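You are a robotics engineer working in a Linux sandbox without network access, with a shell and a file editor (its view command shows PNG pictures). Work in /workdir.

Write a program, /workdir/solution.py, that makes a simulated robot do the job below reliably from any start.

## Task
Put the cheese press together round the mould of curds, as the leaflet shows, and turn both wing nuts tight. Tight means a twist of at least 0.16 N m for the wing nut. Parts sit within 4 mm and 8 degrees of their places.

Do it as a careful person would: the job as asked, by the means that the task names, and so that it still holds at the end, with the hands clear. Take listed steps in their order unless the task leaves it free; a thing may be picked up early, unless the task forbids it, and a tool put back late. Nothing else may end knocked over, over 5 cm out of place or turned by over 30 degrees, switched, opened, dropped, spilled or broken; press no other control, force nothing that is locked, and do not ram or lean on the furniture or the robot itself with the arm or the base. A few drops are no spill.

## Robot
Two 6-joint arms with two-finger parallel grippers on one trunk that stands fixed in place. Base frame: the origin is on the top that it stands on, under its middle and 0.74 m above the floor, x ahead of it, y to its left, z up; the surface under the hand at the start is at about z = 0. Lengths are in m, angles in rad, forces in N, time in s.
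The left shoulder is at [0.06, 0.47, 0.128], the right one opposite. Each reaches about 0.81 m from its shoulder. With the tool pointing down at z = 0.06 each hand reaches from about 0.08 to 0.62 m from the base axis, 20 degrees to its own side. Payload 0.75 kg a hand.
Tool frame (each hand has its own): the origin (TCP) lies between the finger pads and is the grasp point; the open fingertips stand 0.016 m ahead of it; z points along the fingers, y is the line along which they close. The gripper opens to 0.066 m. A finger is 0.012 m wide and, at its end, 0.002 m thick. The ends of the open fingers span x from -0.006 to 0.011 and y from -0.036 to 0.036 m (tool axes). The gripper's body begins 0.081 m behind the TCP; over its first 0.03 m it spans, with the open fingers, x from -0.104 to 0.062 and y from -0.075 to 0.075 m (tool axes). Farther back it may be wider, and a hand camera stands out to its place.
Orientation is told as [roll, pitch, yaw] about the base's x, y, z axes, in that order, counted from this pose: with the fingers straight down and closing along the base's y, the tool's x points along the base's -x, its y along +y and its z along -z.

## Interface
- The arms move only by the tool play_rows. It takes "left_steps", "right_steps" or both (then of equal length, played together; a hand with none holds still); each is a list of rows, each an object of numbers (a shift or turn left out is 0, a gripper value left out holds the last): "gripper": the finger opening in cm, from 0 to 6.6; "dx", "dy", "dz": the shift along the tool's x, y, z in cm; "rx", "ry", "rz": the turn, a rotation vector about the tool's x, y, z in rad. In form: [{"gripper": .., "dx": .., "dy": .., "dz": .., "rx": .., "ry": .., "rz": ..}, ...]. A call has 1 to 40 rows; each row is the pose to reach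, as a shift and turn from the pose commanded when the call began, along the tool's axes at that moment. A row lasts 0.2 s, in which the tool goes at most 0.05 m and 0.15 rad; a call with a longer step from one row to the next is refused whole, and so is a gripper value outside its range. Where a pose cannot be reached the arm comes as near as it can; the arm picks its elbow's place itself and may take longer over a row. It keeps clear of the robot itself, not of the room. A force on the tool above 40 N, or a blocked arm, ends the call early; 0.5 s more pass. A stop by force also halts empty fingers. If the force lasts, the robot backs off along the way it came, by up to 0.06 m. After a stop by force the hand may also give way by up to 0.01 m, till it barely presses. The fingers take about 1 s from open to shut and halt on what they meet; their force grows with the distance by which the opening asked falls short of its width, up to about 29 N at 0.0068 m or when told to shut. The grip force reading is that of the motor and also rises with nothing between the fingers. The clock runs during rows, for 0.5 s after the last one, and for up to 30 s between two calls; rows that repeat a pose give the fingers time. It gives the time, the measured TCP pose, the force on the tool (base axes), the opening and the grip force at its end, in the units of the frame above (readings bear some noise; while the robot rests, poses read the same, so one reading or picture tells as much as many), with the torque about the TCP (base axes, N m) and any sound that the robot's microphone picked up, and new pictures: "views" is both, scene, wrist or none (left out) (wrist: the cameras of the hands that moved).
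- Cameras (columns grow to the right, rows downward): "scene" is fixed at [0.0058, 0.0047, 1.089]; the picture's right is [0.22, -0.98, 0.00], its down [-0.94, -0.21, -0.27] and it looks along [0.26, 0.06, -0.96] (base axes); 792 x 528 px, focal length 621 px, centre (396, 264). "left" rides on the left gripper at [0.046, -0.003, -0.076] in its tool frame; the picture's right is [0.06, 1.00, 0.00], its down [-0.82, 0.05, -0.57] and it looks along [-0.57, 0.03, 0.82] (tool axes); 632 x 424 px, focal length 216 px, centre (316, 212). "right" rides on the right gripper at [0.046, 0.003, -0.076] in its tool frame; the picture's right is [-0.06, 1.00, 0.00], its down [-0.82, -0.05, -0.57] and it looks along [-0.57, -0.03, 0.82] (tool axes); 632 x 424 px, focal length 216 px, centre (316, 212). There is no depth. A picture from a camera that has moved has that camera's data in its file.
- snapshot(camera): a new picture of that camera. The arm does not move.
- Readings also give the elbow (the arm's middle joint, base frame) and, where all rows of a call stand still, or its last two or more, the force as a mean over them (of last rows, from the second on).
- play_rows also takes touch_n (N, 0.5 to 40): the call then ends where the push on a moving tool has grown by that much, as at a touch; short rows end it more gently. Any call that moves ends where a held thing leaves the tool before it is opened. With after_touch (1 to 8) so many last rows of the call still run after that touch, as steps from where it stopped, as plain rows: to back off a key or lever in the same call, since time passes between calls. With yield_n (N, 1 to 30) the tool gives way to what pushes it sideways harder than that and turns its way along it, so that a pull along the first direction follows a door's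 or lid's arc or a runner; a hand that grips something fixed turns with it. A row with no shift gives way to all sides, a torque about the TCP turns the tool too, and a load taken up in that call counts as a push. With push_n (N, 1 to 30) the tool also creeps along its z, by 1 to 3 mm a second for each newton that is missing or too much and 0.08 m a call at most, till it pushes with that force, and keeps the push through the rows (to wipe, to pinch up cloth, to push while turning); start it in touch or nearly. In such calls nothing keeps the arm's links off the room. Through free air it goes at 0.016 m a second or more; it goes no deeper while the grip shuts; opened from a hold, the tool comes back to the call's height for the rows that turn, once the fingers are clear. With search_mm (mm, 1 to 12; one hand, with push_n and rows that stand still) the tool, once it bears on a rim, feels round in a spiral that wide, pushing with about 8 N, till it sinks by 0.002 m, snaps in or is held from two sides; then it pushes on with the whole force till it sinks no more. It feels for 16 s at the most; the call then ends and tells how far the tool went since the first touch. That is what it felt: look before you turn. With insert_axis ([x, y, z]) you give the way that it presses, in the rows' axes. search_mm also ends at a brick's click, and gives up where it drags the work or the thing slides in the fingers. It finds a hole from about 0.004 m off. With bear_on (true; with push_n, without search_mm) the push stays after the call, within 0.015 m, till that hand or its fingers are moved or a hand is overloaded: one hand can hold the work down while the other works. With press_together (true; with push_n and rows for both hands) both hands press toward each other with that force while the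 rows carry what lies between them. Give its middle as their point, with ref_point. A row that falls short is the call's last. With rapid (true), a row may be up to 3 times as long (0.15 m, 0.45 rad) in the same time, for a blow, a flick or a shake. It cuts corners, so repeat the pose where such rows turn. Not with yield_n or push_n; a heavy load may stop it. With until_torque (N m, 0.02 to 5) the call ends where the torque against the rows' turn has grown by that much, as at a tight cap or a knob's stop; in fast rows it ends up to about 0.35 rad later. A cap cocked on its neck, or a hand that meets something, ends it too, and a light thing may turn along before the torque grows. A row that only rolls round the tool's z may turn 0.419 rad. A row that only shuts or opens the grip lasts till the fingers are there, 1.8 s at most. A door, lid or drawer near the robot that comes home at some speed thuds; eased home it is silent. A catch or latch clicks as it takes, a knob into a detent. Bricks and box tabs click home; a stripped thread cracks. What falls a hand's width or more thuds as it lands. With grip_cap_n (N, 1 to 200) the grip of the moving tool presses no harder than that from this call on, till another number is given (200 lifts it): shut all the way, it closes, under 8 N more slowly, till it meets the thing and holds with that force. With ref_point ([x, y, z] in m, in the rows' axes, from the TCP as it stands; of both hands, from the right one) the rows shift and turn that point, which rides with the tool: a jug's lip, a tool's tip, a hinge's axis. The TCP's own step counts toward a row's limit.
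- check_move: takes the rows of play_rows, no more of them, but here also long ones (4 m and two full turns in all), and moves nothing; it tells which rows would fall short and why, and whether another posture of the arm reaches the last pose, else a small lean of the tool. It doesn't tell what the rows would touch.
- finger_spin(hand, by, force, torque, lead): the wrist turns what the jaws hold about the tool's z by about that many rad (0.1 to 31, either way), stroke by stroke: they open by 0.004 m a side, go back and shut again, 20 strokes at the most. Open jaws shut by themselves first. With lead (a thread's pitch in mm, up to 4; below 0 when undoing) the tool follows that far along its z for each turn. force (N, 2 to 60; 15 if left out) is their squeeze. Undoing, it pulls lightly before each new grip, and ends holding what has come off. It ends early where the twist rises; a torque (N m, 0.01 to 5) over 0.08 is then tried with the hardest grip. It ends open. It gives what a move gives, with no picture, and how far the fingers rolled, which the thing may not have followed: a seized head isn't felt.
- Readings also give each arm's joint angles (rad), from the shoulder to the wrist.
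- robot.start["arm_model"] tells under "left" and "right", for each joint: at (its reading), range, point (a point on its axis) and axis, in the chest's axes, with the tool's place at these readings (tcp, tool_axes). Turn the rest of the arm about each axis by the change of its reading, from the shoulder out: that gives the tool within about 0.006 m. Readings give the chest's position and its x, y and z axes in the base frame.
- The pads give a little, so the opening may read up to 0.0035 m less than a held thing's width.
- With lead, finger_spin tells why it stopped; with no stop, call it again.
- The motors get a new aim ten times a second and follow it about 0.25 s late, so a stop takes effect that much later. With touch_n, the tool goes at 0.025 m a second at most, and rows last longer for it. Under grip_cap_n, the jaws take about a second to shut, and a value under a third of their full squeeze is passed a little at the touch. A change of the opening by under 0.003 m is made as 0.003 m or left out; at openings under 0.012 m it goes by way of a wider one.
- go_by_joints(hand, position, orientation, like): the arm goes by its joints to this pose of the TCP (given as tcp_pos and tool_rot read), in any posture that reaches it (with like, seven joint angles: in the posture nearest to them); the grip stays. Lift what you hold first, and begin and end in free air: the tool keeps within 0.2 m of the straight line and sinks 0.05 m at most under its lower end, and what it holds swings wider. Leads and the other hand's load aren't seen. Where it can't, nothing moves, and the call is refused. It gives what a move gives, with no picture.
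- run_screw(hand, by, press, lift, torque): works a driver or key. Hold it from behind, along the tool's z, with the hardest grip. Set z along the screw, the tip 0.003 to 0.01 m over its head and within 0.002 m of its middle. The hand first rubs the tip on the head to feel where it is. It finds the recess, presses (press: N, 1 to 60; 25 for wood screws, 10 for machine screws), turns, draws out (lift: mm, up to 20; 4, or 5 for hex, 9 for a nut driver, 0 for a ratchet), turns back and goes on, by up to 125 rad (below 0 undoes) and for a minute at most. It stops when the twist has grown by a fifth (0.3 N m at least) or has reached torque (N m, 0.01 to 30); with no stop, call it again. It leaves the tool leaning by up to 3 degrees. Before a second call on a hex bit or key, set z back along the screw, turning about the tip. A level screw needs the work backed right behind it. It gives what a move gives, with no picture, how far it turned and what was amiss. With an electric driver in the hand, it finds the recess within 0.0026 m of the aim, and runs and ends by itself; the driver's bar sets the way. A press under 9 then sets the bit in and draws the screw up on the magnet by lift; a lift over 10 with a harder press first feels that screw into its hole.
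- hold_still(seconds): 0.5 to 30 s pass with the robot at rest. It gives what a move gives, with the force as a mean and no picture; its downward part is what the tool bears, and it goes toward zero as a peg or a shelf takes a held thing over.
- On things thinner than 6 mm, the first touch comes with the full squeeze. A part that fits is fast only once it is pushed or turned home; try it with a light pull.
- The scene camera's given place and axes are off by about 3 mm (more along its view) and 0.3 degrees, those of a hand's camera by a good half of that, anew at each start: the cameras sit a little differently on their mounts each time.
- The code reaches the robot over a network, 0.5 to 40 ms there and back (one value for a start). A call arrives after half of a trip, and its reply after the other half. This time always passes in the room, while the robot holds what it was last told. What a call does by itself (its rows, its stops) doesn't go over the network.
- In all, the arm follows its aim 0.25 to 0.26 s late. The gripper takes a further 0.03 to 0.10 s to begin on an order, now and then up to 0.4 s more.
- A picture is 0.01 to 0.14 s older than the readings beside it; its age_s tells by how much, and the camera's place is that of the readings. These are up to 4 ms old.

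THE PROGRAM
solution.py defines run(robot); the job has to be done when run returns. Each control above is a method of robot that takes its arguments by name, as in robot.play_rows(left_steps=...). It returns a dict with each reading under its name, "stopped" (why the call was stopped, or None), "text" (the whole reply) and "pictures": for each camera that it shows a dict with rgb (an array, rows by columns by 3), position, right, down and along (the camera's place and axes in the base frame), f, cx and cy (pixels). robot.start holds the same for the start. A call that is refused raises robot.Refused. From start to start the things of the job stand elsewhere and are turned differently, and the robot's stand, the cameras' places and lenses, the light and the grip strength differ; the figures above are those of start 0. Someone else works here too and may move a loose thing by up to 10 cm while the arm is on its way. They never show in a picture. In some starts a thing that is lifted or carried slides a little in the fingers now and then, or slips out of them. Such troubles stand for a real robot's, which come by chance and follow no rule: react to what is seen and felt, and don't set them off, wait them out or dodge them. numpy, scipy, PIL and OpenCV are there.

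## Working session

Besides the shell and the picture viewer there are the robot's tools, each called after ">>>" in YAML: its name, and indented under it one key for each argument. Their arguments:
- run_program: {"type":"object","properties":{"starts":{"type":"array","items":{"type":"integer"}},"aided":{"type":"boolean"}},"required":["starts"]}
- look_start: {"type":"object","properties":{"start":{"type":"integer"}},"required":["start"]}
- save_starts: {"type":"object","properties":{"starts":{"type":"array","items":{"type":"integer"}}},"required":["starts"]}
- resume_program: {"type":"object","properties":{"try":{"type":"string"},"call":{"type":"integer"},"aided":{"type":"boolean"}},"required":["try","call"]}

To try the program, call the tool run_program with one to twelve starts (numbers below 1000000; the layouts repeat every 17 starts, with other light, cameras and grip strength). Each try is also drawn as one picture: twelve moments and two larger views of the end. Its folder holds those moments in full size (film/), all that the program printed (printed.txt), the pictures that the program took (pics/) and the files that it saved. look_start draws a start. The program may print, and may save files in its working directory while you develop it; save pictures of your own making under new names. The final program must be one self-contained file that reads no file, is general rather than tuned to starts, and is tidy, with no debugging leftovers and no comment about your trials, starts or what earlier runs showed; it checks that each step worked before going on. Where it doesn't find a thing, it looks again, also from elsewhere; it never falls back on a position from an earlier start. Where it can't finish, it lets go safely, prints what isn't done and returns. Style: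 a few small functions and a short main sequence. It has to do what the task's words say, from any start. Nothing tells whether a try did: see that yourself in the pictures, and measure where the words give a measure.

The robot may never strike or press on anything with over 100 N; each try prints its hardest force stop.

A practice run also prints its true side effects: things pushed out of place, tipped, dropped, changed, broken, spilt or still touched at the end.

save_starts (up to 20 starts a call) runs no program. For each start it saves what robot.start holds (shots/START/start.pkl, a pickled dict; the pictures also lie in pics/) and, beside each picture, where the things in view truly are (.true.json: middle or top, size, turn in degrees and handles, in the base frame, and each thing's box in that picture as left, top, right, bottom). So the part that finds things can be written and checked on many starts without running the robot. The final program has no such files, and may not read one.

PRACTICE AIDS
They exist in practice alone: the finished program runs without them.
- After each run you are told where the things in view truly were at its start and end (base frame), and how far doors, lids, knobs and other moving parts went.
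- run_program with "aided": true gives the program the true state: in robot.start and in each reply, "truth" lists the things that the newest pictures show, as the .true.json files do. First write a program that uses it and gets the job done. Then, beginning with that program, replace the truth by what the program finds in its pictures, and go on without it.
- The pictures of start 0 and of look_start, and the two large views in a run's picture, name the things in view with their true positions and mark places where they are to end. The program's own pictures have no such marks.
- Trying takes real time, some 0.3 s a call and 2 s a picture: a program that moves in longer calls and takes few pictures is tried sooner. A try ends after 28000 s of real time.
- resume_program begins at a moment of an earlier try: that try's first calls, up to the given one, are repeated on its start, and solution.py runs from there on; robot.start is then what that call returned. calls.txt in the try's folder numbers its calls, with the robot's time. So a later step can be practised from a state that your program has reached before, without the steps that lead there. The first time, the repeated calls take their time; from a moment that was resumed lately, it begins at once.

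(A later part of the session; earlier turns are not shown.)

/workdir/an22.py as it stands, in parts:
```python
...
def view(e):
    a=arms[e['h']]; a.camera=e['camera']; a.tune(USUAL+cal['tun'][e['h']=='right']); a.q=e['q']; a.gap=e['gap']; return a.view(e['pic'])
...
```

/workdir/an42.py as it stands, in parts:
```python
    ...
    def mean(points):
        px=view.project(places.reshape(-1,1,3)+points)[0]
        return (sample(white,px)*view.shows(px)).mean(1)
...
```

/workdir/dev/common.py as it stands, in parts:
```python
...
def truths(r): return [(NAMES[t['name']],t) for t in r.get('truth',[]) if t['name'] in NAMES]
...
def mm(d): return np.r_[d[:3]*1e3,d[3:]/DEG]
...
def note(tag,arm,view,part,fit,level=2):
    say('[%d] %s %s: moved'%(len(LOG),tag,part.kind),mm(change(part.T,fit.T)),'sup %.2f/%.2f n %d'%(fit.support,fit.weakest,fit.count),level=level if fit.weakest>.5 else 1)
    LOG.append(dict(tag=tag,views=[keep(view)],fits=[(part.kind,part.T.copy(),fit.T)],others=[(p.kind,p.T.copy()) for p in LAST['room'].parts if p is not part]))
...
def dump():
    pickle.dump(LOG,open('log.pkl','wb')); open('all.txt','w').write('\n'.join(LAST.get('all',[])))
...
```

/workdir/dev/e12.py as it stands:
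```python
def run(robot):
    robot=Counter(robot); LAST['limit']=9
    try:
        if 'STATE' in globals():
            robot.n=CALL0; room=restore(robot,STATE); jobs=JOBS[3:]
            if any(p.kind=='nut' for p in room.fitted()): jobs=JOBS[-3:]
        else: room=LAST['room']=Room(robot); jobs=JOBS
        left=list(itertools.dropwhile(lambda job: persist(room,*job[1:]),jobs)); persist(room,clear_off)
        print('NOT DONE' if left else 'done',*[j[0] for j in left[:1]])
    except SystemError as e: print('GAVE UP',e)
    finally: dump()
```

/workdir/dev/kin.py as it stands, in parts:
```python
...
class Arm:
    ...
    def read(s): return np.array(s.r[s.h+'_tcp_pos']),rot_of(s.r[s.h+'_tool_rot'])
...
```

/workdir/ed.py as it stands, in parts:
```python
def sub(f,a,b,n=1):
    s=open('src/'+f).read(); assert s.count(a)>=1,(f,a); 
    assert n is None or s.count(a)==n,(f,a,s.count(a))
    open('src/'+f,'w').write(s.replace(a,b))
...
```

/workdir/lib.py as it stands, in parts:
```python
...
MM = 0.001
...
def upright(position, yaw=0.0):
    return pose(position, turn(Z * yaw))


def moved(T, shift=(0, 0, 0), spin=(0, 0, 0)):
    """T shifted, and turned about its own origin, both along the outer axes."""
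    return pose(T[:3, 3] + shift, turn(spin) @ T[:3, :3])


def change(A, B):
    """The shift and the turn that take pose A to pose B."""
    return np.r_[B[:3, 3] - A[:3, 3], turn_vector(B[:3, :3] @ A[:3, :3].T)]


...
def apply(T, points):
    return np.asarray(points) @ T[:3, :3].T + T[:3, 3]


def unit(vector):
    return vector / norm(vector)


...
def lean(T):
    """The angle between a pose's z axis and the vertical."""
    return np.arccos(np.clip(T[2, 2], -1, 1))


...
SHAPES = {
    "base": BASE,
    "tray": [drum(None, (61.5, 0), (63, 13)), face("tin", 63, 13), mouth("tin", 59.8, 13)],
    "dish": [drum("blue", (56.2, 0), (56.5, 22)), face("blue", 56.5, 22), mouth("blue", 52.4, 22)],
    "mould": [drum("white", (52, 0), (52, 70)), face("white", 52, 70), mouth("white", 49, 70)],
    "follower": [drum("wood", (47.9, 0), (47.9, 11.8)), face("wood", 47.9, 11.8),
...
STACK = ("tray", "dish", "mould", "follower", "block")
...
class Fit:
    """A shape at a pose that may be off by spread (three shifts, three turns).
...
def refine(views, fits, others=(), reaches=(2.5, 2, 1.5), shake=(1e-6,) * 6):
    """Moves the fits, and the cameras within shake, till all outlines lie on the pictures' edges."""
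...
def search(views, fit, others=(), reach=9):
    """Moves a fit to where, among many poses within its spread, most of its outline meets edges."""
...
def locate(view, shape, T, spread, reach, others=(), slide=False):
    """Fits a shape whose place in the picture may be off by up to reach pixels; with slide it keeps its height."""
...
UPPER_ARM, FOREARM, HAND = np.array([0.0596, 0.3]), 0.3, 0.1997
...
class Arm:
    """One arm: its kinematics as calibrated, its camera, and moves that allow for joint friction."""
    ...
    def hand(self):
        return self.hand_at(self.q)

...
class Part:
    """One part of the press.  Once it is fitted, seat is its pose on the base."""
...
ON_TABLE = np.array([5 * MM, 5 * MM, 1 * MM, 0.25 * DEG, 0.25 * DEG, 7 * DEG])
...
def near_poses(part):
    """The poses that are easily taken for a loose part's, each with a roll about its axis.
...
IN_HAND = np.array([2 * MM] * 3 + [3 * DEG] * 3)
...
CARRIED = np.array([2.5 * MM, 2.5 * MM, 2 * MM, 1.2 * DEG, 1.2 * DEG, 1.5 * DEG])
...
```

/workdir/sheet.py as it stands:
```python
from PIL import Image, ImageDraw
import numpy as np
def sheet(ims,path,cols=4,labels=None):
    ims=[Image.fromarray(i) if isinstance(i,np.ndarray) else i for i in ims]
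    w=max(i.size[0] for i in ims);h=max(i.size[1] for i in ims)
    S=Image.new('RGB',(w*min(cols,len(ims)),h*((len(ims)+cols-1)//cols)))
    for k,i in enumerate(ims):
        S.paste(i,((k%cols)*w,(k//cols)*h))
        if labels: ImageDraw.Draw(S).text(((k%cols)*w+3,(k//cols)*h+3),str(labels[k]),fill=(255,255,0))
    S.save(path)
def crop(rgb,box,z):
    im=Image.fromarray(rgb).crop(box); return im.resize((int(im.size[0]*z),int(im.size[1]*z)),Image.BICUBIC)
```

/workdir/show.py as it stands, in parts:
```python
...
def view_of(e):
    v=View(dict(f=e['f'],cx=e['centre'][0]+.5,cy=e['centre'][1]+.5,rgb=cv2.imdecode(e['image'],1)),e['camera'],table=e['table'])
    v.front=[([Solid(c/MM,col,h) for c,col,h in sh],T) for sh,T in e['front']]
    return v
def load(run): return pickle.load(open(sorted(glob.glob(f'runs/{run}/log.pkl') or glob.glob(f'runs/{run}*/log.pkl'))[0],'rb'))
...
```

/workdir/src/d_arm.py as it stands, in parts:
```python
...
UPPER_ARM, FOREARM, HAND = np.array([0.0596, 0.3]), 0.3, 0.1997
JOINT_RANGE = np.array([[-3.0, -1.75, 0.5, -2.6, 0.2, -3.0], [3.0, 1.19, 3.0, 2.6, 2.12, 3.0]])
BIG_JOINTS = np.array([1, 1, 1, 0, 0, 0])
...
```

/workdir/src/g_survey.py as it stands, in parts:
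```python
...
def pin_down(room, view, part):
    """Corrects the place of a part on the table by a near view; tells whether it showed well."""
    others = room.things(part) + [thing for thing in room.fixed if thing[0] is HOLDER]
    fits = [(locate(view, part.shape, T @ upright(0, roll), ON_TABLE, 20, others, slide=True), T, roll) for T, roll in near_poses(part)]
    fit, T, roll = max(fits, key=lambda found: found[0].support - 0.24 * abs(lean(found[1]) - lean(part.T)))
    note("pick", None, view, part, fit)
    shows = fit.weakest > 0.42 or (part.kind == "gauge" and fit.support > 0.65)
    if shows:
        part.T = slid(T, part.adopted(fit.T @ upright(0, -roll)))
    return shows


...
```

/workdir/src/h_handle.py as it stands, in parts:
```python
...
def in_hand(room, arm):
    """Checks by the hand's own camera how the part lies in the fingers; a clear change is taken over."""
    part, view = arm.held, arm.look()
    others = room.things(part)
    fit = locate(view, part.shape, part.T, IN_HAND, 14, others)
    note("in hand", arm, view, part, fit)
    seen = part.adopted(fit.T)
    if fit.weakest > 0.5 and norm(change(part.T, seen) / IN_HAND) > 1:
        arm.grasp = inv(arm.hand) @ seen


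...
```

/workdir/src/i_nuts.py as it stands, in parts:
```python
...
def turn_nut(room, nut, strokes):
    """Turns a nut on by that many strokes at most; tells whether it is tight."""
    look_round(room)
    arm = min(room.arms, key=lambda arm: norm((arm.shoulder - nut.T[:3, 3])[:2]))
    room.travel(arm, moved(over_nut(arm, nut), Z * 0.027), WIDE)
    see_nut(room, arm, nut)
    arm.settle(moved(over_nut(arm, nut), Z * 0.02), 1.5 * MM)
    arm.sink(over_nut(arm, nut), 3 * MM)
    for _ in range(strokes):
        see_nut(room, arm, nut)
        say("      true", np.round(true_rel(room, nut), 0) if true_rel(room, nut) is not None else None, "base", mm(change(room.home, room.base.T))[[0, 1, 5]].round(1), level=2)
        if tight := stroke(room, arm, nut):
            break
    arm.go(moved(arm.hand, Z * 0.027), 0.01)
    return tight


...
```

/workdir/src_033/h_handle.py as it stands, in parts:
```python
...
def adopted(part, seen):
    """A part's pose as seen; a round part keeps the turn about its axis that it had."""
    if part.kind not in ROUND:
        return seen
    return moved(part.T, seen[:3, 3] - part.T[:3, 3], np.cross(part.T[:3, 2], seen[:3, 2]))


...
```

View /workdir/v/s.png

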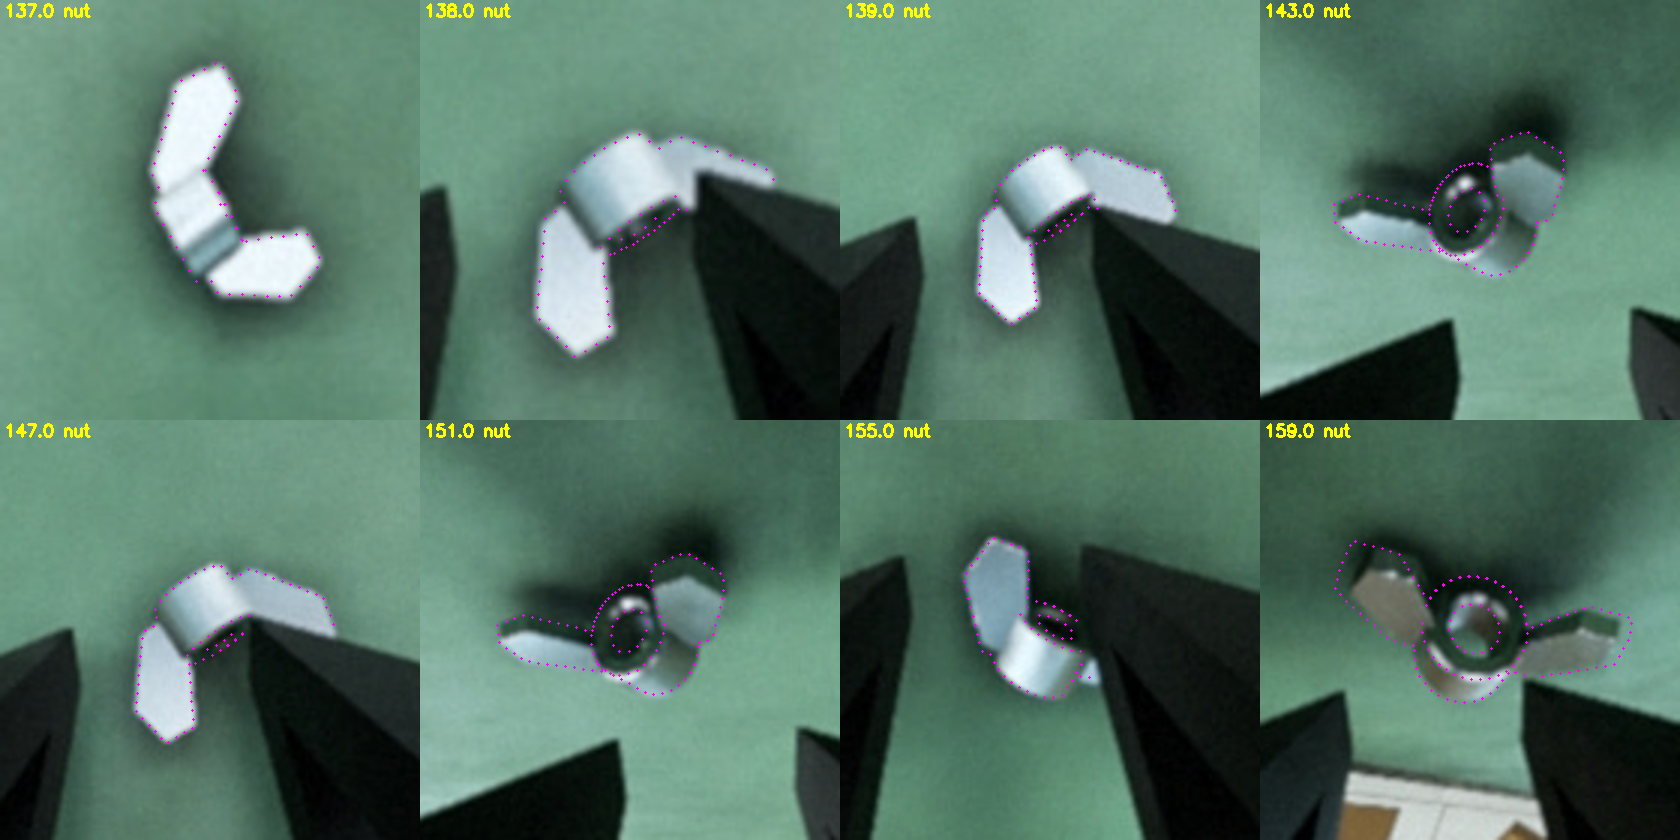

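```bash
cd /workdir && sed -n '1004,1009p;1033,1037p' runs/037_start2/calls.txt | cut -c1-600; grep -B8 "SETBACK" runs/037_start9/all.txt | cut -c1-150; python - <<'E'
exec(open('lib.py').read())
import pickle
np.set_printoptions(precision=3,suppress=True,linewidth=200)
for run,calls in (('037_start2',(1008,1036,1064,1092)),('037_start9',(1025,))):
  for c in calls:
    s=pickle.load(open('runs/%s/state_%d.pkl'%(run,c),'rb'))
    for d in s['arms']:
        a=Arm.__new__(Arm); vars(a).update(d)
        if a.hand[2,3]<.1: print(c,a.side,'q',a.q,'aim',a.aim,'hand',a.hand[:3,3],'wrist',a.hand[:3,3]-HAND*a.hand[:3,2])
E
```

```text
1004 2095.1 s play_rows
1005 2095.8 s play_rows
1006 2096.6 s play_rows
1007 2097.3 s play_rows
1008 2098.1 s play_rows
1009 2099.6 s hold_still
1033 2145.9 s play_rows
1034 2146.6 s play_rows
1035 2147.4 s play_rows
1036 2148.1 s play_rows
1037 2149.6 s hold_still
.[128] pick nut: moved [-0.1  -0.21  4.15 12.87 -7.65 -0.29] sup 0.98/0.97 n 56
## nut left cost 9.7 pick [-38.  -0.  50.] put [ 76. -27. -40.] RELAY
.[129] pick nut: moved [ 4.8  -5.4   0.02 -0.19 -0.18 14.66] sup 0.66/0.61 n 90
.[130] pick nut: moved [  6.54  -8.56  -2.87 -13.06   7.43 -21.83] sup 0.65/0.57 n 101
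.   settle 0 [-0.38 -0.61  0.07]
.   sink [ -1.88  -0.02 -20.35] pressed 1.8 [ 0.3 -1.2  7.9]
.   sink [ -1.82   0.45 -20.23] pressed 3.6 [0.6 1.  7.2]
.   sink [ -1.85   0.53 -20.23] pressed 5.4 [ 3.9 -0.8 10.1]
SETBACK call 1025 log 131: the fingers do not get round the nut
1008 right q [ 1.07  -0.147  2.684 -0.829  1.072 -0.744] aim [ 1.112 -0.126  2.723 -0.887  1.039 -0.696] hand [ 0.235 -0.411  0.037] wrist [ 0.151 -0.311  0.188]
1036 right q [ 1.192 -0.18   2.695 -0.899  1.237  2.442] aim [ 1.214 -0.13   2.719 -0.927  1.189  2.505] hand [ 0.237 -0.415  0.065] wrist [ 0.129 -0.306  0.192]
1064 right q [ 1.087 -0.168  2.693 -0.841  1.091 -0.745] aim [ 1.112 -0.139  2.72  -0.88   1.05  -0.71 ] hand [ 0.235 -0.413  0.042] wrist [ 0.146 -0.313  0.19 ]
1092 right q [ 1.186 -0.169  2.692 -0.899  1.23   2.445] aim [ 1.208 -0.127  2.72  -0.931  1.184  2.508] hand [ 0.237 -0.415  0.063] wrist [ 0.13  -0.305  0.191]
1025 left q [-0.071  0.33   2.129 -1.405  0.759  2.217] aim [-0.078  0.33   2.139 -1.395  0.75   2.219] hand [0.463 0.305 0.034] wrist [0.401 0.446 0.161]
```

```bash
cd /workdir && python - <<'E'
import pickle
s=pickle.load(open('shots/0/start.pkl','rb'))
print(s['arm_model']['right']['range'])
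E
python show.py 037_start9 4 127z70 128z70 129z90 130z90 131z70 132z70 133z90 134z90; sed -n '/SETBACK/,$p' runs/037_start9/all.txt | head -12 | cut -c1-150
```

```text
[[-3.05433, 3.05433], [-1.81514, 1.22173], [0.0, 0.0], [0.03491, 3.10669], [-3.05433, 3.05433], [-1.8326, 2.19911], [-3.05433, 3.05433]]
SETBACK call 1025 log 131: the fingers do not get round the nut
== setback call 1025 cpu 240
.   press in scene [-2.37 -2.29  2.23 -0.39 -0.15  0.16] 0.83/0.78
.[131] near nut [460. 291.] lean 90 score 0.72 off 4
.[132] pick nut: moved [ 0.26  0.13  1.87  0.37  0.43 -0.03] sup 0.98/0.97 n 58
## nut left cost 10.6 pick [139.  -0. -42.] put [-90.  27.  48.] RELAY
.[133] pick nut: moved [  0.68  -0.6   -0.38 -12.65   8.5   -0.1 ] sup 0.91/0.76 n 76
.[134] pick nut: moved [ -0.03  -0.17  -0.26 -12.36   8.44   0.68] sup 0.89/0.82 n 92
.   settle 0 [ 0.62  0.15 -0.09]
.   sink [  1.48  -0.11 -17.11] pressed 1.8 [ 1.9 -1.7  3.8]
.   sink [  0.88  -1.8  -12.66] pressed 1.8 [-7.3  0.   3.2]
.   sink [ 0.33 -1.34 -8.93] pressed 1.8 [-6.3  1.6  3.2]
```

View /workdir/v/s.png

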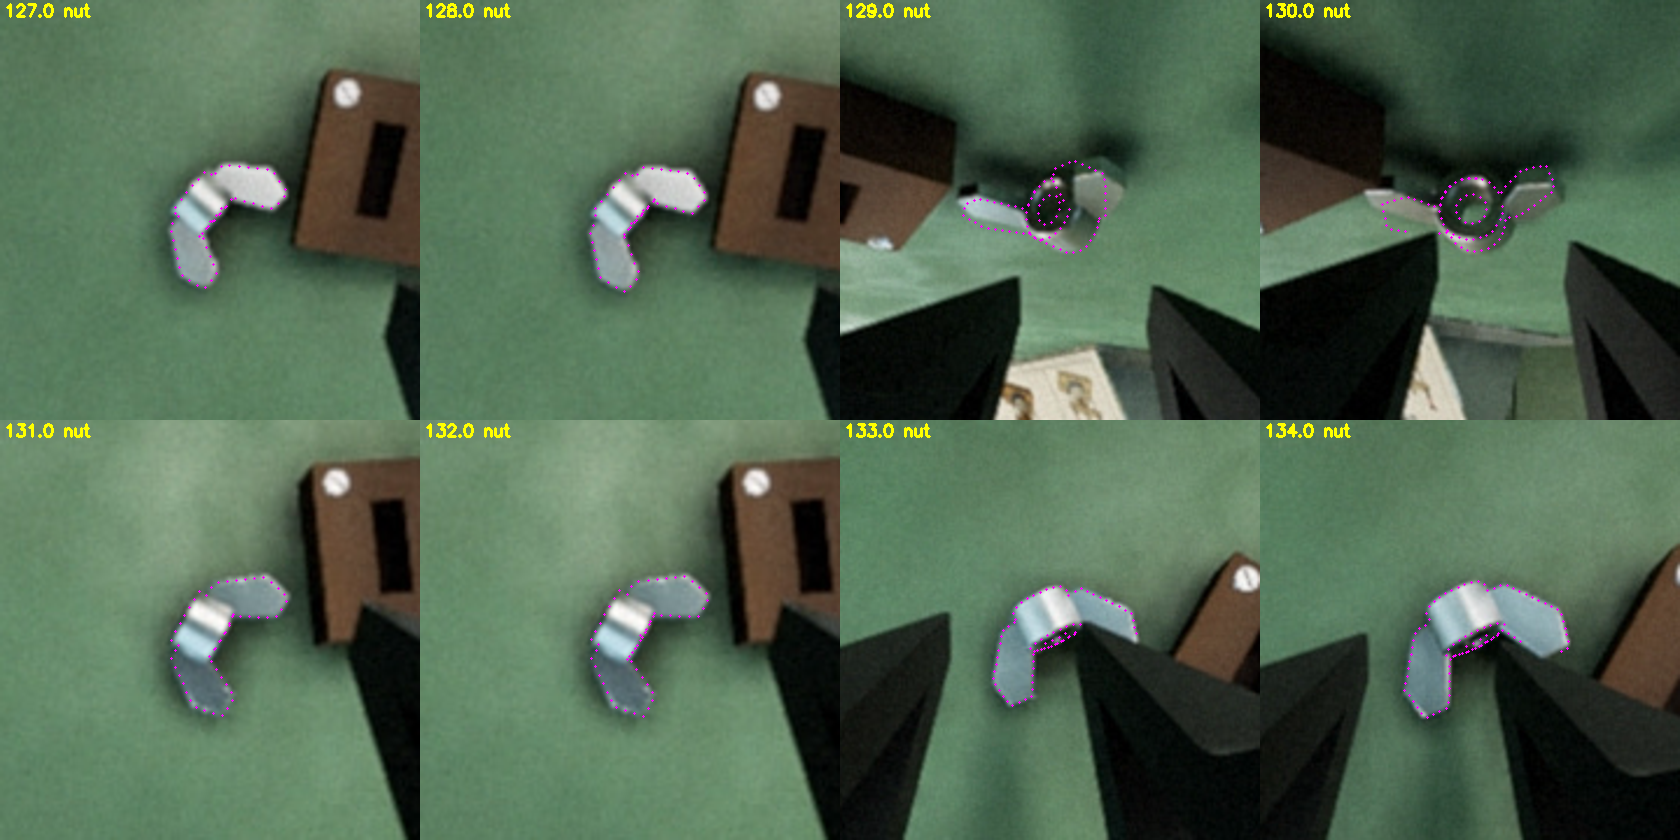

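```bash
cd /workdir && cat dbg.py | head -20; cat > t20.py <<'E'
from show import *
import collections
run=sys.argv[1:]
res=[]
for r in run:
    L=load(r)
    for i,e in enumerate(L):
        if e['tag']!='pick' or L[i-1]['tag']=='seen' or (L[i-1]['tag']=='pick' and L[i-2]['tag']=='seen' and L[i-3]['tag']=='seen'): continue
        k,T0,T1=e['fits'][0]; v=view_of(e['views'][0]); part=Part(k,T0); others=[(SHAPES[k2],T) for k2,T in e['others']]
        el=np.degrees(np.arcsin(unit(v.T[:3,3]-T0[:3,3])[2])); out=[]
        for slide,reach in((True,20),(False,20),(False,0)):
            fits=[(locate(v,part.shape,T@upright(0,roll),ON_TABLE,reach,others,slide=slide),T,roll) for T,roll in near_poses(part)]
            fit,T,roll=max(fits,key=lambda f:f[0].support-.24*abs(lean(f[1])-lean(part.T)))
            out.append((fit.support,fit.weakest,*(change(T0,fit.T)[:3]*1e3)))
        res.append((r,i,k,el,np.array(out)))
pickle.dump(res,open('/tmp/t20_%s.pkl'%run[0],'wb'))
E
(python t20.py 037_start{0,2,4,6} & python t20.py 037_start{9,11,12,15}; wait); python - <<'E'
import pickle,numpy as np,collections
np.set_printoptions(precision=2,suppress=True,linewidth=200)
R=sum((pickle.load(open('/tmp/t20_037_start%d.pkl'%n,'rb')) for n in(0,9)),[])
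by=collections.defaultdict(list)
for r in R: by[r[2]].append(r[4])
for k,v in by.items():
    v=np.array(v); print(k,len(v),'sup',v[:,:,0].mean(0),'minweak',v[:,:,1].min(0),'xy',np.hypot(v[:,:,2],v[:,:,3]).mean(0),np.hypot(v[:,:,2],v[:,:,3]).max(0),'z',v[:,:,4].mean(0))
for r in R:
    o=r[4]
    if np.ptp(o[:,2:4],axis=0).max()>2.5: print(r[0][4:],r[1],r[2],round(r[3]),*o)
E
```

```text
from lib import *
from sheet import *
import pickle, glob
np.set_printoptions(precision=2,suppress=True,linewidth=200)
def overlay(view,items,z=3,box=None,pad=12,others=()):
    rgb=view.image.astype(np.uint8)
    P=[Outline(view,s,T,others).pixels for s,T in items]
    if box is None:
        A=np.vstack(P+[np.zeros((0,2))]); 
        if len(A)==0: A=np.array([[200,50],[430,250]])
        lo=np.maximum(A.min(0)-pad,0).astype(int);hi=np.minimum(A.max(0)+pad,view.size).astype(int);box=(*lo,*hi)
    if z>20: z=z/max(box[2]-box[0],box[3]-box[1])
    im=np.array(crop(rgb,box,z))
    for p,col in zip(P,[(255,0,255),(255,255,0),(0,255,255),(255,128,0)]*9):
        for u in p:
            x,y=np.round((u+.5-box[:2])*z-.5).astype(int); cv2.circle(im,(int(x),int(y)),1,col,-1)
    return im
class Fake:
    def __init__(s,start): s.start=start
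def shot(s): return pickle.load(open(f'shots/{s}/start.pkl','rb'))
tray 18 sup [0.75 0.75 0.75] minweak [0.1 0.1 0.1] xy [0.67 0.63 0.6 ] [2.95 2.24 3.06] z [0.62 0.65 0.79]
dish 16 sup [0.87 0.87 0.87] minweak [0.7  0.68 0.58] xy [0.51 0.5  0.51] [1.98 1.98 1.98] z [-0.05 -0.05 -0.05]
mould 15 sup [0.79 0.79 0.79] minweak [0.61 0.6  0.45] xy [0.45 0.46 0.43] [1.16 1.16 1.17] z [0.98 0.98 0.99]
follower 17 sup [0.79 0.79 0.79] minweak [0.1  0.08 0.09] xy [1.08 1.12 0.72] [8.37 8.95 2.3 ] z [-0.23 -0.05 -0.25]
block 20 sup [0.79 0.78 0.79] minweak [0.4  0.37 0.38] xy [0.92 0.94 0.96] [3.04 3.24 3.24] z [-0.84 -0.82 -0.85]
bar 15 sup [0.96 0.97 0.97] minweak [0.54 0.84 0.82] xy [0.76 0.69 0.7 ] [1.43 1.3  1.36] z [-0.13 -0.18 -0.11]
gauge 16 sup [0.81 0.81 0.81] minweak [0.09 0.09 0.09] xy [0.92 0.91 0.97] [2.48 2.48 2.48] z [0.58 0.63 0.54]
spring 32 sup [0.94 0.94 0.94] minweak [0.54 0.55 0.59] xy [0.92 0.98 1.1 ] [7.11 6.71 6.81] z [-0.16 -0.19 -0.26]
collar 25 sup [0.93 0.93 0.93] minweak [0.66 0.65 0.71] xy [0.62 0.63 0.65] [1.32 1.38 1.53] z [1.37 1.37 1.38]
nut 80 sup [0.77 0.79 0.79] minweak [0.48 0.54 0.51] xy [1.9  1.22 1.02] [15.02  8.83  4.85] z [0.51 0.98 0.99]
start0 128 nut 25 [0.77 0.75 1.72 1.08 0.  ] [ 0.82  0.78  2.21 -1.5   1.28] [ 0.79  0.75  2.31 -2.4   1.81]
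start2 54 follower 72 [ 0.12  0.1   8.11 -2.07  0.57] [ 0.12  0.08  8.69 -2.11  3.54] [ 0.1   0.09 -0.21  2.29  0.25]
start2 127 nut 19 [ 0.69  0.48  1.57  2.12 -0.5 ] [ 0.76  0.63 -0.6  -0.56  0.74] [0.7  0.61 0.62 0.79 0.02]
start2 158 nut 25 [ 0.72  0.68  4.87  8.53 -2.54] [ 0.74  0.71  4.57  7.55 -1.99] [0.71 0.66 1.13 1.6  0.14]
start2 159 nut 19 [ 0.67  0.55  3.42  2.64 -3.2 ] [ 0.68  0.57  3.5   2.67 -3.28] [ 0.63  0.56  1.97 -1.33 -1.61]
start2 166 nut 70 [ 0.68  0.64 -2.58 -0.29  5.36] [ 0.68  0.63 -2.75 -0.31  5.76] [ 0.66  0.51  0.62 -0.08 -0.54]
start4 119 nut 24 [0.73 0.69 1.59 3.24 1.  ] [ 0.81  0.77  0.23 -0.06  2.63] [ 0.79  0.74  0.23 -0.03  2.68]
start4 120 nut 19 [ 0.66  0.6   3.08  1.74 -1.99] [ 0.7   0.65  2.89  1.68 -1.66] [ 0.71  0.68 -0.03  0.07 -0.82]
start9 117 nut 27 [ 0.73  0.68  3.71 -3.91  2.96] [ 0.75  0.73 -1.    0.01 -0.16] [ 0.77  0.74 -0.56 -0.28  0.11]
start9 130 nut 18 [ 0.64  0.61  3.48 -4.52 -1.05] [ 0.66  0.6  -4.95  5.9   2.39] [ 0.64  0.61  2.06 -0.55  0.54]
start11 98 spring 41 [ 0.93  0.89 -0.07  0.23  0.96] [ 0.86  0.83 -0.16 -3.43 -0.73] [ 0.89  0.86 -0.12 -3.4  -0.75]
start12 131 nut 25 [  0.77   0.75 -10.54   6.26  -1.61] [ 0.81  0.77 -1.28  1.83  1.74] [ 0.76  0.73 -2.42  2.36  1.16]
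start15 114 nut 25 [  0.69   0.64   2.94 -11.65  -0.87] [0.83 0.75 0.1  0.45 2.03] [ 0.81  0.71  0.36 -0.72  1.4 ]
start15 115 nut 19 [ 0.66  0.65 -6.49 13.55  0.47] [ 0.67  0.55 -2.78  4.91  1.29] [ 0.66  0.59 -4.64 -1.42 -1.84]
start15 126 nut 27 [  0.7    0.68 -11.38  -0.23  -2.09] [ 0.8   0.74 -1.1   0.73  1.32] [ 0.81  0.77 -1.39  0.75  1.09]
start15 127 nut 20 [0.79 0.71 9.75 1.21 1.43] [ 0.72  0.57 -0.19 -0.46 -0.75] [ 0.71  0.68  1.15  0.23 -0.4 ]
```

```bash
cd /workdir && for r in runs/03[347]_start*; do grep -H -B1 "does not lie" $r/all.txt | grep pick | cut -c1-150; done; echo; grep -h "pick \(tray\|block\|follower\|mould\|dish\|bar\)" runs/03[47]_start*/all.txt | grep -v '^\.' | awk '{print $3, $(NF-2)}' | sort | tr '\n' ' '; grep -B14 -A8 "left the tool" runs/037_start11/all.txt | cut -c1-150
```

```text
runs/034_start1/all.txt-[91] pick gauge: moved [-1.17 -0.58  0.35  0.16  0.23 -0.12] sup 0.75/0.13 n 66
runs/034_start1/all.txt-[98] pick gauge: moved [-0.04 -0.31 -0.26  0.28  0.08  1.41] sup 0.70/0.08 n 68
runs/034_start1/all.txt-.[181] pick nut: moved [ -2.07  -0.61  -0.3  -27.88  -8.54  -7.6 ] sup 0.87/0.84 n 74
runs/034_start13/all.txt-[72] pick bar: moved [-5.11 -2.43 -0.32 -0.46 -0.36 -0.17] sup 0.40/0.12 n 344
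runs/034_start14/all.txt-[60] pick follower: moved [-3.23 -4.27  0.32  0.02  0.22 -4.48] sup 0.12/0.09 n 390
runs/037_start11/all.txt-[32] pick tray: moved [-3.53  0.6   0.1  -0.11  0.01 -2.43] sup 0.11/0.09 n 366
runs/037_start12/all.txt-[57] pick block: moved [-0.17  3.2  -1.05  0.71 -0.49 -0.54] sup 0.57/0.36 n 219
runs/037_start2/all.txt-[54] pick follower: moved [ 4.44  4.39 -0.25  0.19 -0.07  2.9 ] sup 0.12/0.07 n 348
runs/037_start4/all.txt-[61] pick block: moved [ 0.12  2.28 -0.61  0.75 -0.35 -0.88] sup 0.60/0.42 n 229
runs/037_start6/all.txt-[29] pick tray: moved [0.77 0.33 0.74 0.   0.24 0.16] sup 0.67/0.36 n 269

bar: 0.40/0.12 block: 0.57/0.36 block: 0.60/0.42 block: 0.64/0.49 follower: 0.12/0.07 follower: 0.12/0.09 mould: 0.65/0.44 tray: 0.11/0.09 tray: 0.64/0.48 tray: 0.66/0.43 tray: 0.67/0.36 tray: 0.69/0.49 tray: 0.70/0.48 ## block right cost 3.1 pick [34.  0. 12.] put [19.  0. 12.] 
.[63] pick block: moved [ 0.59  0.11 -1.09  0.54 -0.08 -0.88] sup 0.90/0.87 n 207
.[64] pick block: moved [ 0.28  0.12 -0.6   0.54 -0.13 -0.38] sup 0.91/0.88 n 226
.   settle 0 [ 0.57  0.11 -0.3 ]
.   sink [  0.84   1.43 -14.3 ] pressed 1.8 [-0.6  1.5  3.5]
.   sink [ -0.19   0.52 -11.13] pressed 1.8 [0.5 1.4 4. ]
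.   sink [-0.05  0.45 -7.69] pressed 1.8 [ 0.5 -0.1  4.3]
.   sink [ 0.31  0.34 -4.07] pressed 1.8 [-0.4  1.4  2.8]
.   sink [-0.08 -0.34 -1.46] pressed 1.8 [-0.5  1.4  4. ]
.   sink [0.38 0.22 0.41] pressed 1.8 [0.4 1.5 3.7]
.   settle 0 [0.38 0.22 0.41]
.at grasp [ 0.38  0.22  0.41  0.   -0.05 -0.03]
.gap 0.0469 0.048
.gap 0.0475 0.048
SETBACK call 378 log 65: the right arm was stopped in row 1 (right hand): the held thing left the tool; the commanded pose is now the measured one
== setback call 378 cpu 107
.   press in scene [-0.01  0.03 -0.17  0.59  0.22  0.07] 0.83/0.78
.[65] scene block [ 246. -226.] lean 0 score 0.65 off 2
.[65] near block [ 244. -226.] lean 0 score 0.86 off 3
.[66] pick block: moved [ 0.09 -0.11 -0.71 -0.16  0.18 -2.17] sup 0.99/0.96 n 158
## block right cost 3.9 pick [68.  0. 22.] put [19.  0. 22.] 
.[67] pick block: moved [-0.35  0.77 -1.67  0.61  0.52 -1.07] sup 0.86/0.83 n 216
.[68] pick block: moved [ 0.2   0.45 -1.74  0.83  0.45  0.86] sup 0.84/0.80 n 227
```

```bash
cd /workdir && cat > t21.py <<'E'
from show import *
run=sys.argv[1:]
res=[]
for r in run:
    L=load(r)
    for i,e in enumerate(L[:-1]):
        m=L[i+1]
        if e['tag']!='in hand' or m['tag']!='measure' or len(m['views'])<3: continue
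        k,T0,T1=e['fits'][0]; v=view_of(e['views'][0]); others=[(SHAPES[k2],T) for k2,T in e['others']]
        ref=v.T@inv(m['views'][0]['camera'])@m['fits'][-1][2]
        out=[(0,0,*(T0-ref)[:3,3]*1e3)]
        for reach in(14,0):
            fit=locate(v,SHAPES[k],T0,IN_HAND,reach,others)
            out.append((fit.support,fit.weakest,*(fit.T-ref)[:3,3]*1e3))
        fit=refine([v],[Fit(SHAPES[k],T0,IN_HAND)],others); out.append((fit.support,fit.weakest,*(fit.T-ref)[:3,3]*1e3))
        res.append((r,i,k,np.array(out)))
pickle.dump(res,open('/tmp/t21_%s.pkl'%run[0],'wb'))
E
(python t21.py 037_start{0,2,4,6} 034_start13 034_start14 & python t21.py 037_start{9,11,12,15} 034_start16 034_start1; wait); python - <<'E'
import pickle,numpy as np,collections
np.set_printoptions(precision=2,suppress=True,linewidth=200)
R=sum((pickle.load(open('/tmp/t21_037_start%d.pkl'%n,'rb')) for n in(0,9)),[])
by=collections.defaultdict(list)
for r in R: by[r[2]].append(r[3])
for k,v in by.items():
    v=np.array(v); e=np.linalg.norm(v[:,:,2:],axis=2); print(k,len(v),'sup',v[:,1:,0].mean(0),'err',e.mean(0),e.max(0))
for r in R:
    o=r[3]
    if np.linalg.norm(o[:,2:],axis=1).max()>4.5 and r[2] not in('tray','dish','mould'): print(r[0][4:],r[1],r[2],*o.round(1))
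E
```

```text
Traceback (most recent call last):
  File "/workdir/t21.py", line 5, in <module>
    L=load(r)
  File "/workdir/show.py", line 7, in load
    def load(run): return pickle.load(open(sorted(glob.glob(f'runs/{run}/log.pkl') or glob.glob(f'runs/{run}*/log.pkl'))[0],'rb'))
                                           ~~~~~~~~~~~~~~~~~~~~~~~~~~~~~~~~~~~~~~~~~~~~~~~~~~~~~~~~~~~~~~~~~~~~~~~~~~~~~^^^
IndexError: list index out of range
Traceback (most recent call last):
  File "/workdir/t21.py", line 5, in <module>
    L=load(r)
  File "/workdir/show.py", line 7, in load
    def load(run): return pickle.load(open(sorted(glob.glob(f'runs/{run}/log.pkl') or glob.glob(f'runs/{run}*/log.pkl'))[0],'rb'))
                                           ~~~~~~~~~~~~~~~~~~~~~~~~~~~~~~~~~~~~~~~~~~~~~~~~~~~~~~~~~~~~~~~~~~~~~~~~~~~~~^^^
IndexError: list index out of range
Traceback (most recent call last):
  File "<stdin>", line 3, in <module>
  File "<stdin>", line 3, in <genexpr>
FileNotFoundError: [Errno 2] No such file or directory: '/tmp/t21_037_start0.pkl'
```

```bash
cd /workdir && (python t21.py 037_start{0,2,4,6}  & python t21.py 037_start{9,11,12,15} ; wait); python - <<'E'
import pickle,numpy as np,collections
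np.set_printoptions(precision=2,suppress=True,linewidth=200)
R=sum((pickle.load(open('/tmp/t21_037_start%d.pkl'%n,'rb')) for n in(0,9)),[])
by=collections.defaultdict(list)
for r in R: by[r[2]].append(r[3])
for k,v in by.items():
    v=np.array(v); e=np.linalg.norm(v[:,:,2:],axis=2); print(k,len(v),'sup',v[:,1:,0].mean(0),'err',e.mean(0),e.max(0))
for r in R:
    o=r[3]
    if np.linalg.norm(o[:,2:],axis=1).max()>4.5 and r[2] not in('tray','dish','mould'): print(r[0][4:],r[1],r[2],*o.round(2))
E
```

```text
follower 3 sup [0.5  0.47 0.31] err [1.08 1.42 1.47 1.97] [1.64 1.71 1.82 2.36]
block 8 sup [0.56 0.58 0.49] err [1.98 1.79 2.07 1.94] [3.96 5.1  5.08 4.89]
gauge 6 sup [0.94 0.94 0.83] err [1.73 1.9  1.58 1.17] [3.17 2.78 2.77 2.98]
spring 14 sup [0.86 0.86 0.82] err [2.5  1.76 1.75 2.75] [6.78 7.42 7.42 7.67]
collar 12 sup [0.85 0.85 0.82] err [1.84 2.09 1.99 1.94] [3.56 4.9  5.04 4.68]
nut 16 sup [0.8  0.82 0.75] err [2.56 2.08 2.05 2.58] [6.77 5.06 5.68 8.39]
bar 1 sup [0.93 0.94 0.93] err [0.64 0.17 0.21 0.14] [0.64 0.17 0.21 0.14]
start0 59 block [ 0.    0.   -0.5  -3.56 -1.68] [ 0.62  0.47 -0.21 -4.87 -1.51] [ 0.65  0.53 -0.22 -4.85 -1.51] [ 0.62  0.47 -0.23 -4.68 -1.4 ]
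start0 102 collar [ 0.    0.    0.52 -1.2  -3.31] [ 0.92  0.81  1.6  -2.8  -3.69] [ 0.87  0.68  1.67 -2.87 -3.8 ] [ 0.92  0.8   1.53 -2.66 -3.53]
start0 134 nut [ 0.    0.    0.94 -0.83 -1.12] [ 0.62  0.58  1.87 -1.22  4.11] [ 0.82  0.68 -1.07  0.97  2.87] [ 0.83  0.76 -0.33  0.45  0.47]
start4 96 spring [ 0.    0.    0.53  0.91 -3.04] [ 0.94  0.85 -0.03  0.03 -0.28] [ 0.94  0.85 -0.01  0.08 -0.31] [ 0.6   0.42  1.79  3.07 -4.12]
start6 88 spring [ 0.    0.   -1.44  2.63  3.11] [ 0.7   0.63  0.86 -1.41 -1.5 ] [ 0.72  0.64  0.9  -1.42 -1.52] [ 0.65  0.56 -2.26  4.22  4.28]
start6 92 spring [ 0.    0.    2.22 -4.24 -4.8 ] [ 0.82  0.76  0.06 -0.29 -0.38] [ 0.78  0.65  0.23 -0.4  -0.52] [ 0.73  0.71  2.62 -4.3  -5.79]
start6 132 nut [ 0.    0.    0.97  0.4  -6.68] [0.72 0.68 0.14 0.02 0.  ] [ 0.71  0.69  2.83  2.33 -4.33] [ 0.58  0.5   1.38  0.86 -8.23]
start9 91 spring [ 0.    0.    2.6  -4.5  -1.94] [ 0.73  0.71  3.48 -5.9  -2.83] [ 0.73  0.71  3.48 -5.9  -2.83] [ 0.67  0.63  2.99 -4.95 -2.4 ]
start9 139 nut [ 0.    0.   -0.1  -0.37 -0.46] [ 0.76  0.62 -2.37 -1.21  4.3 ] [ 0.81  0.7  -1.27 -1.02  1.4 ] [ 0.77  0.69 -1.12 -0.8   1.04]
start12 127 nut [ 0.    0.    0.44  0.07 -3.64] [ 0.87  0.78  0.38 -0.45 -0.92] [ 0.84  0.76  0.31 -0.41 -0.81] [ 0.64  0.53  0.62  0.36 -4.67]
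start15 132 nut [ 0.    0.    0.65  1.26 -4.35] [ 0.85  0.77  0.12 -0.24  0.98] [ 0.82  0.73  0.11 -0.23  0.94] [ 0.7   0.64  2.22  1.6  -6.92]
```

```bash
cd /workdir && cat > t22.py <<'E'
from show import *
exec(open('dev/common.py').read())
run=sys.argv[1:]
res=[]
for r in run:
    L=load(r)
    for i,m in enumerate(L):
        if m['tag']!='measure' or L[i-1]['tag']!='in hand': continue
        k,T0,T1=m['fits'][-1]; views=[view_of(v) for v in m['views']]; others=[(SHAPES[k2],T) for k2,T in m['others']]+[(SHAPES[k2],T) for k2,_,T in m['fits'][:-1]]
        tr=m['truth']; B=[t for n,t in tr if n=='base']; C=[t for n,t in tr if n==k]
        if not B or not C: continue
        t=min(C,key=lambda t:norm(np.array(t['centre'])-T1[:3,3])); ref=np.r_[t['centre'][:2]-np.array(B[0]['centre'][:2])+m['fits'][0][2][:2,3],t['centre'][2]]
        c=np.vstack([s.corners for s in SHAPES[k]]); c=(c.min(0)+c.max(0))/2
        ray=unit(T0[:3,3]-views[0].T[:3,3]); out=[]
        for s in (0,-5,5):
            fit=Fit(SHAPES[k],moved(T0,ray*s*MM),CARRIED); search(views,fit,others); refine(views,[fit],others)
            out.append((fit.support,*(apply(fit.T,c)-ref)*1e3))
        res.append((r,i,k,np.array(out)))
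pickle.dump(res,open('/tmp/t22_%s.pkl'%run[0],'wb'))
E
(python t22.py 037_start{0,2,4,6}  & python t22.py 037_start{9,11,12,15} ; wait); python - <<'E'
import pickle,numpy as np,collections
np.set_printoptions(precision=2,suppress=True,linewidth=200)
R=sum((pickle.load(open('/tmp/t22_037_start%d.pkl'%n,'rb')) for n in(0,9)),[])
by=collections.defaultdict(list)
for r in R: by[r[2]].append([r[3][0],r[3][r[3][:,0].argmax()]])
for k,v in by.items():
    v=np.array(v); e=np.linalg.norm(v[:,:,1:3],axis=2); print(k,len(v),'sup',v[:,:,0].mean(0),v[:,:,0].min(0),'err',e.mean(0),e.max(0))
for r in R:
    o=r[3]
    if o[:,0].max()>o[0,0]+.06: print(r[0][4:],r[1],r[2],*o.round(2))
E
```

```text
tray 8 sup [0.73 0.74] [0.6  0.61] err [0.51 0.52] [1.03 1.03]
dish 9 sup [0.83 0.83] [0.74 0.75] err [0.69 0.69] [1.22 1.23]
mould 9 sup [0.86 0.87] [0.77 0.77] err [0.53 0.53] [1.39 1.4 ]
follower 8 sup [0.7  0.72] [0.56 0.6 ] err [0.93 0.86] [2.25 2.24]
block 8 sup [0.58 0.58] [0.54 0.55] err [0.98 0.98] [1.87 1.88]
bar 8 sup [0.91 0.92] [0.84 0.84] err [1.51 1.5 ] [3.46 3.45]
gauge 8 sup [0.86 0.87] [0.8  0.82] err [0.8 0.8] [1.31 1.33]
spring 18 sup [0.72 0.74] [0.5  0.55] err [1.62 1.43] [6.32 4.02]
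collar 17 sup [0.76 0.77] [0.5  0.54] err [0.96 1.02] [3.01 3.01]
nut 16 sup [0.75 0.77] [0.49 0.52] err [1.08 1.26] [2.26 5.1 ]
start6 143 nut [ 0.66 -0.63 -0.74  1.65] [ 0.58 -3.63 -5.35  9.82] [ 0.81 -0.31 -0.17  0.18]
```

```bash
cd /workdir && cp -r src src_037 && cat ed.py && python - <<'E'
from ed import *
sub('src/d_arm.py','[3.0, 1.19, 3.0, 2.6, 2.12, 3.0]','[3.0, 1.19, 2.62, 2.6, 2.12, 3.0]')
sub('src/g_survey.py','''    """Corrects the place of a part on the table by a near view; tells whether it showed well."""
''','''    """Corrects the place of a part on the table by a near view; tells whether it showed well.

    From low down, a nut shows only that it is there, not just how it lies.
    """
''')
sub('src/g_survey.py','ON_TABLE, 20, others, slide=True), T, roll)','ON_TABLE, 20, others), T, roll)')
sub('src/g_survey.py','''    shows = fit.weakest > 0.42 or (part.kind == "gauge" and fit.support > 0.65)
    if shows:
''','''    shows = fit.support > 0.52 and (fit.weakest > 0.3 or part.kind == "gauge")
    if shows and (part.kind != "nut" or unit((view.T - part.T)[:3, 3])[2] > 0.55):
''')
sub('src/h_handle.py','''    fit = locate(view, part.shape, part.T, IN_HAND, 14, others)
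    note("in hand", arm, view, part, fit)
    seen = part.adopted(fit.T)
    if fit.weakest > 0.5 and norm(change(part.T, seen) / IN_HAND) > 1:
        arm.grasp = inv(arm.hand) @ seen
''','''    as_taken = refine([view], [Fit(part.shape, part.T, IN_HAND)], others)
    fit = locate(view, part.shape, part.T, IN_HAND, 14, others)
    note("in hand", arm, view, part, fit, level=2)
    if fit.weakest > 0.5 and fit.support > as_taken.support + 0.08:
        arm.grasp = inv(arm.hand) @ part.adopted(fit.T)
''')
sub('src/i_nuts.py','"base", mm(change(room.home, room.base.T))[[0, 1, 5]].round(1), level=2)','"base", mm(change(room.home, room.base.T))[[0, 1, 5]].round(1), true_stack(room), level=2)')
open('dev/common.py','a').write('''def true_stack(room):
    tr=dict(sum((truths(r) for r in room.robot.shots[-1:]),[]))
    return ' '.join('%s(%.0f,%.0f)'%(k[0],*(np.array(tr[k]['centre'])-tr['base']['centre'])[:2]*1e3) for k in STACK+('bar',) if k in tr and 'base' in tr)
''')
E
./build.sh dev/common.py dev/e12.py; cat t2.py; timeout 560 python t2.py 2>&1 | tail -20 | cut -c1-200
```

```text
def sub(f,a,b,n=1):
    s=open('src/'+f).read(); assert s.count(a)>=1,(f,a); 
    assert n is None or s.count(a)==n,(f,a,s.count(a))
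    open('src/'+f,'w').write(s.replace(a,b))
def span(f,start,end,new):
    s=open('src/'+f).read(); i=s.index(start); j=s.index(end,i) if end else len(s)
    open('src/'+f,'w').write(s[:i]+new+s[j:])
from solution import *
import solution
from lay import things
import sys
from multiprocessing import Pool
class Fake:
    def __init__(s,start): s.start=start
def room_of(s):
    room=Room(Fake(pickle.load(open(f'shots/{s}/start.pkl','rb')))); tr=things(s)+things(s+17)
    for t in tr:
        if t['name'] in NAMES and not any(p.kind==NAMES[t['name']] and norm(p.T[:2,3]-t['centre'][:2])<.03 for p in room.parts):
            T=truth_pose(t); n=NAMES[t['name']]
            if n=='nut': T=T@RESTS['nut'][0]
            room.parts.append(Part(n,T))
            if n=='gauge': room.fixed.append((HOLDER,T))
    add_leaflet(room,dict(truth=[t for t in tr if t['name']=='leaflet'][:1]))
    room.base=[p for p in room.parts if p.kind=='base'][0]; room.base.seat=np.eye(4); room.home=room.base.T
    for a in room.arms: a.q=a.solve(a.posed(PARKED))
    return room
class Bare:
    def likeness(s,c): return np.ones((10,10),np.float32)
    def project(s,p): return np.zeros((len(p),2)),0
def job(s):
    room=room_of(s); out=[]; t0=time.time(); room.scene=Bare()
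    solution.find=lambda room,kind: room.loose(kind); solution.look_round=lambda r:0; solution.checkpoint=lambda *a:0
    solution.note_plan=lambda part,c,d: out.append('%s:%s%.0f>%.0f/%.0f%s'%(part.kind[:3],c.arm.side[0],c.arm.stance(c.start)[5]/DEG,c.arm.stance(c.end)[5]/DEG,c.cost,'' if d else 'RELAY'))
    def pick(room,part,c): c.arm.h=part
    def insert(room,c,step): c.arm.h.seat=step.seat; room.move_base(room.base.T)
    def set_down(room,arm,T): arm.h.T=T
    solution.pick,solution.put_in,solution.set_down,solution.check_seat=pick,insert,set_down,lambda *a:0
    def slide(ex):
      for _ in range(5):
        if ex(room,room.base.T)<NEAR_ENOUGH: return
        arm,hand,rod,poses=plan_drag(room,ex)
        r=room.route(arm,arm.posed(PARKED),hand@BACK,.03); room.move_base(poses[-1]); r2=room.route(arm,moved(hand,apply(poses[-1],rod)-apply(poses[0],rod))@BACK,arm.posed(PARKED),OPEN)
        out.append('DRAG %s %.3f>%.3f %dcm%s'%(arm.side[0],ex(room,poses[0]),ex(room,poses[-1]),len(poses)-1,'' if r and r2 else ' NOROUTE'))
    try:
        for steps in STEPS[:-1]:
            if ALL: fit_parts(room,steps)
            else:
                for st,p in zip(steps,room.loose(steps[0].kind)): p.seat=st.seat
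                room.move_base(room.base.T)
        slide(out_of_reach); fit_parts(room,STEPS[-1]); slide(out_of_place)
    except Setback as e: out.append('FAIL %r'%e)
    return '%d %s | %.0fs'%(s,' '.join(out),time.time()-t0)
ALL='all' in sys.argv
if __name__=='__main__':
    for r in Pool(2).imap(job,[int(a) for a in sys.argv[1:] if a!='all'] or range(17)): print(r,flush=True)
0 DRAG l 0.119>-0.001 12cm nut:l0>0/17RELAY nut:l-42>48/9RELAY nut:l0>0/2 nut:r50>-40/10RELAY nut:l0>0/3 DRAG l 0.120>0.008 12cm | 27s
1 DRAG l 0.169>-0.003 18cm nut:r50>-40/9RELAY nut:r-0>0/2 nut:l50>-40/9RELAY nut:r0>0/3 DRAG l 0.180>0.016 17cm | 14s
2 DRAG l 0.053>-0.002 6cm nut:l18>18/17RELAY nut:l50>-40/9RELAY nut:l-0>0/3 nut:r-42>48/10RELAY nut:r0>0/2 DRAG r 0.060>0.004 6cm | 26s
3 DRAG l 0.074>-0.003 8cm nut:l50>-40/9RELAY nut:l-0>0/2 nut:r50>-40/9RELAY nut:l0>0/3 DRAG l 0.080>0.006 8cm | 14s
4 DRAG r 0.047>-0.002 8cm nut:r50>-40/10RELAY nut:r-0>0/3 nut:l-42>48/9RELAY nut:l0>0/3 DRAG r 0.080>0.006 8cm | 14s
5 nut:l50>-40/9RELAY nut:l-0>0/2 nut:r50>-40/9RELAY nut:r-0>0/2 | 12s
6 DRAG r 0.131>-0.003 15cm nut:l50>-40/10RELAY nut:r0>0/3 nut:l50>-40/9RELAY nut:r0>0/3 DRAG r 0.150>0.010 15cm | 15s
7 DRAG l 0.053>-0.003 6cm nut:l50>-40/9RELAY nut:l-0>0/3 nut:r-42>48/9RELAY nut:r0>0/3 DRAG l 0.060>0.004 6cm | 13s
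8 DRAG r 0.059>-0.001 6cm nut:l50>-40/10RELAY nut:r-0>0/3 nut:r-42>48/9RELAY nut:r-0>0/3 DRAG r 0.060>0.004 6cm | 14s
9 DRAG r 0.154>-0.003 18cm nut:r50>-40/9RELAY nut:r0>0/2 nut:l50>-40/10RELAY nut:r0>0/3 DRAG r 0.180>0.013 18cm | 19s
10 DRAG l 0.125>-0.000 13cm nut:l-42>48/9RELAY nut:l0>0/2 nut:r50>-40/10RELAY nut:l0>0/3 DRAG l 0.130>0.013 12cm | 15s
11 DRAG l 0.142>0.001 15cm nut:l50>-40/10RELAY nut:l0>0/3 nut:r50>-40/9RELAY nut:r-0>0/3 DRAG l 0.150>0.010 15cm | 14s
12 DRAG l 0.123>-0.005 13cm nut:r-42>48/10RELAY nut:l0>0/2 nut:l-42>48/9RELAY nut:l0>0/2 DRAG l 0.130>0.009 13cm | 14s
13 nut:l-18>-18/16RELAY nut:r50>-40/9RELAY nut:r-0>0/2 nut:l50>-40/9RELAY nut:l-0>0/2 | 25s
14 nut:l50>-40/9RELAY nut:l-0>0/2 nut:r-18>-18/16RELAY nut:r50>-40/9RELAY nut:r-0>0/2 | 24s
15 DRAG l 0.030>0.000 9cm nut:l50>-40/9RELAY nut:l0>0/2 nut:r50>-40/9RELAY nut:r0>0/3 DRAG l 0.090>0.006 9cm | 13s
16 nut:r-42>48/9RELAY nut:r0>0/2 nut:l50>-40/9RELAY nut:l0>0/3 | 12sTraceback (most recent call last):
  File "<stdin>", line 2, in <module>
  File "/workdir/ed.py", line 2, in sub
    s=open('src/'+f).read(); assert s.count(a)>=1,(f,a);
      ~~~~^^^^^^^^^^
FileNotFoundError: [Errno 2] No such file or directory: 'src/src/d_arm.py'
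```

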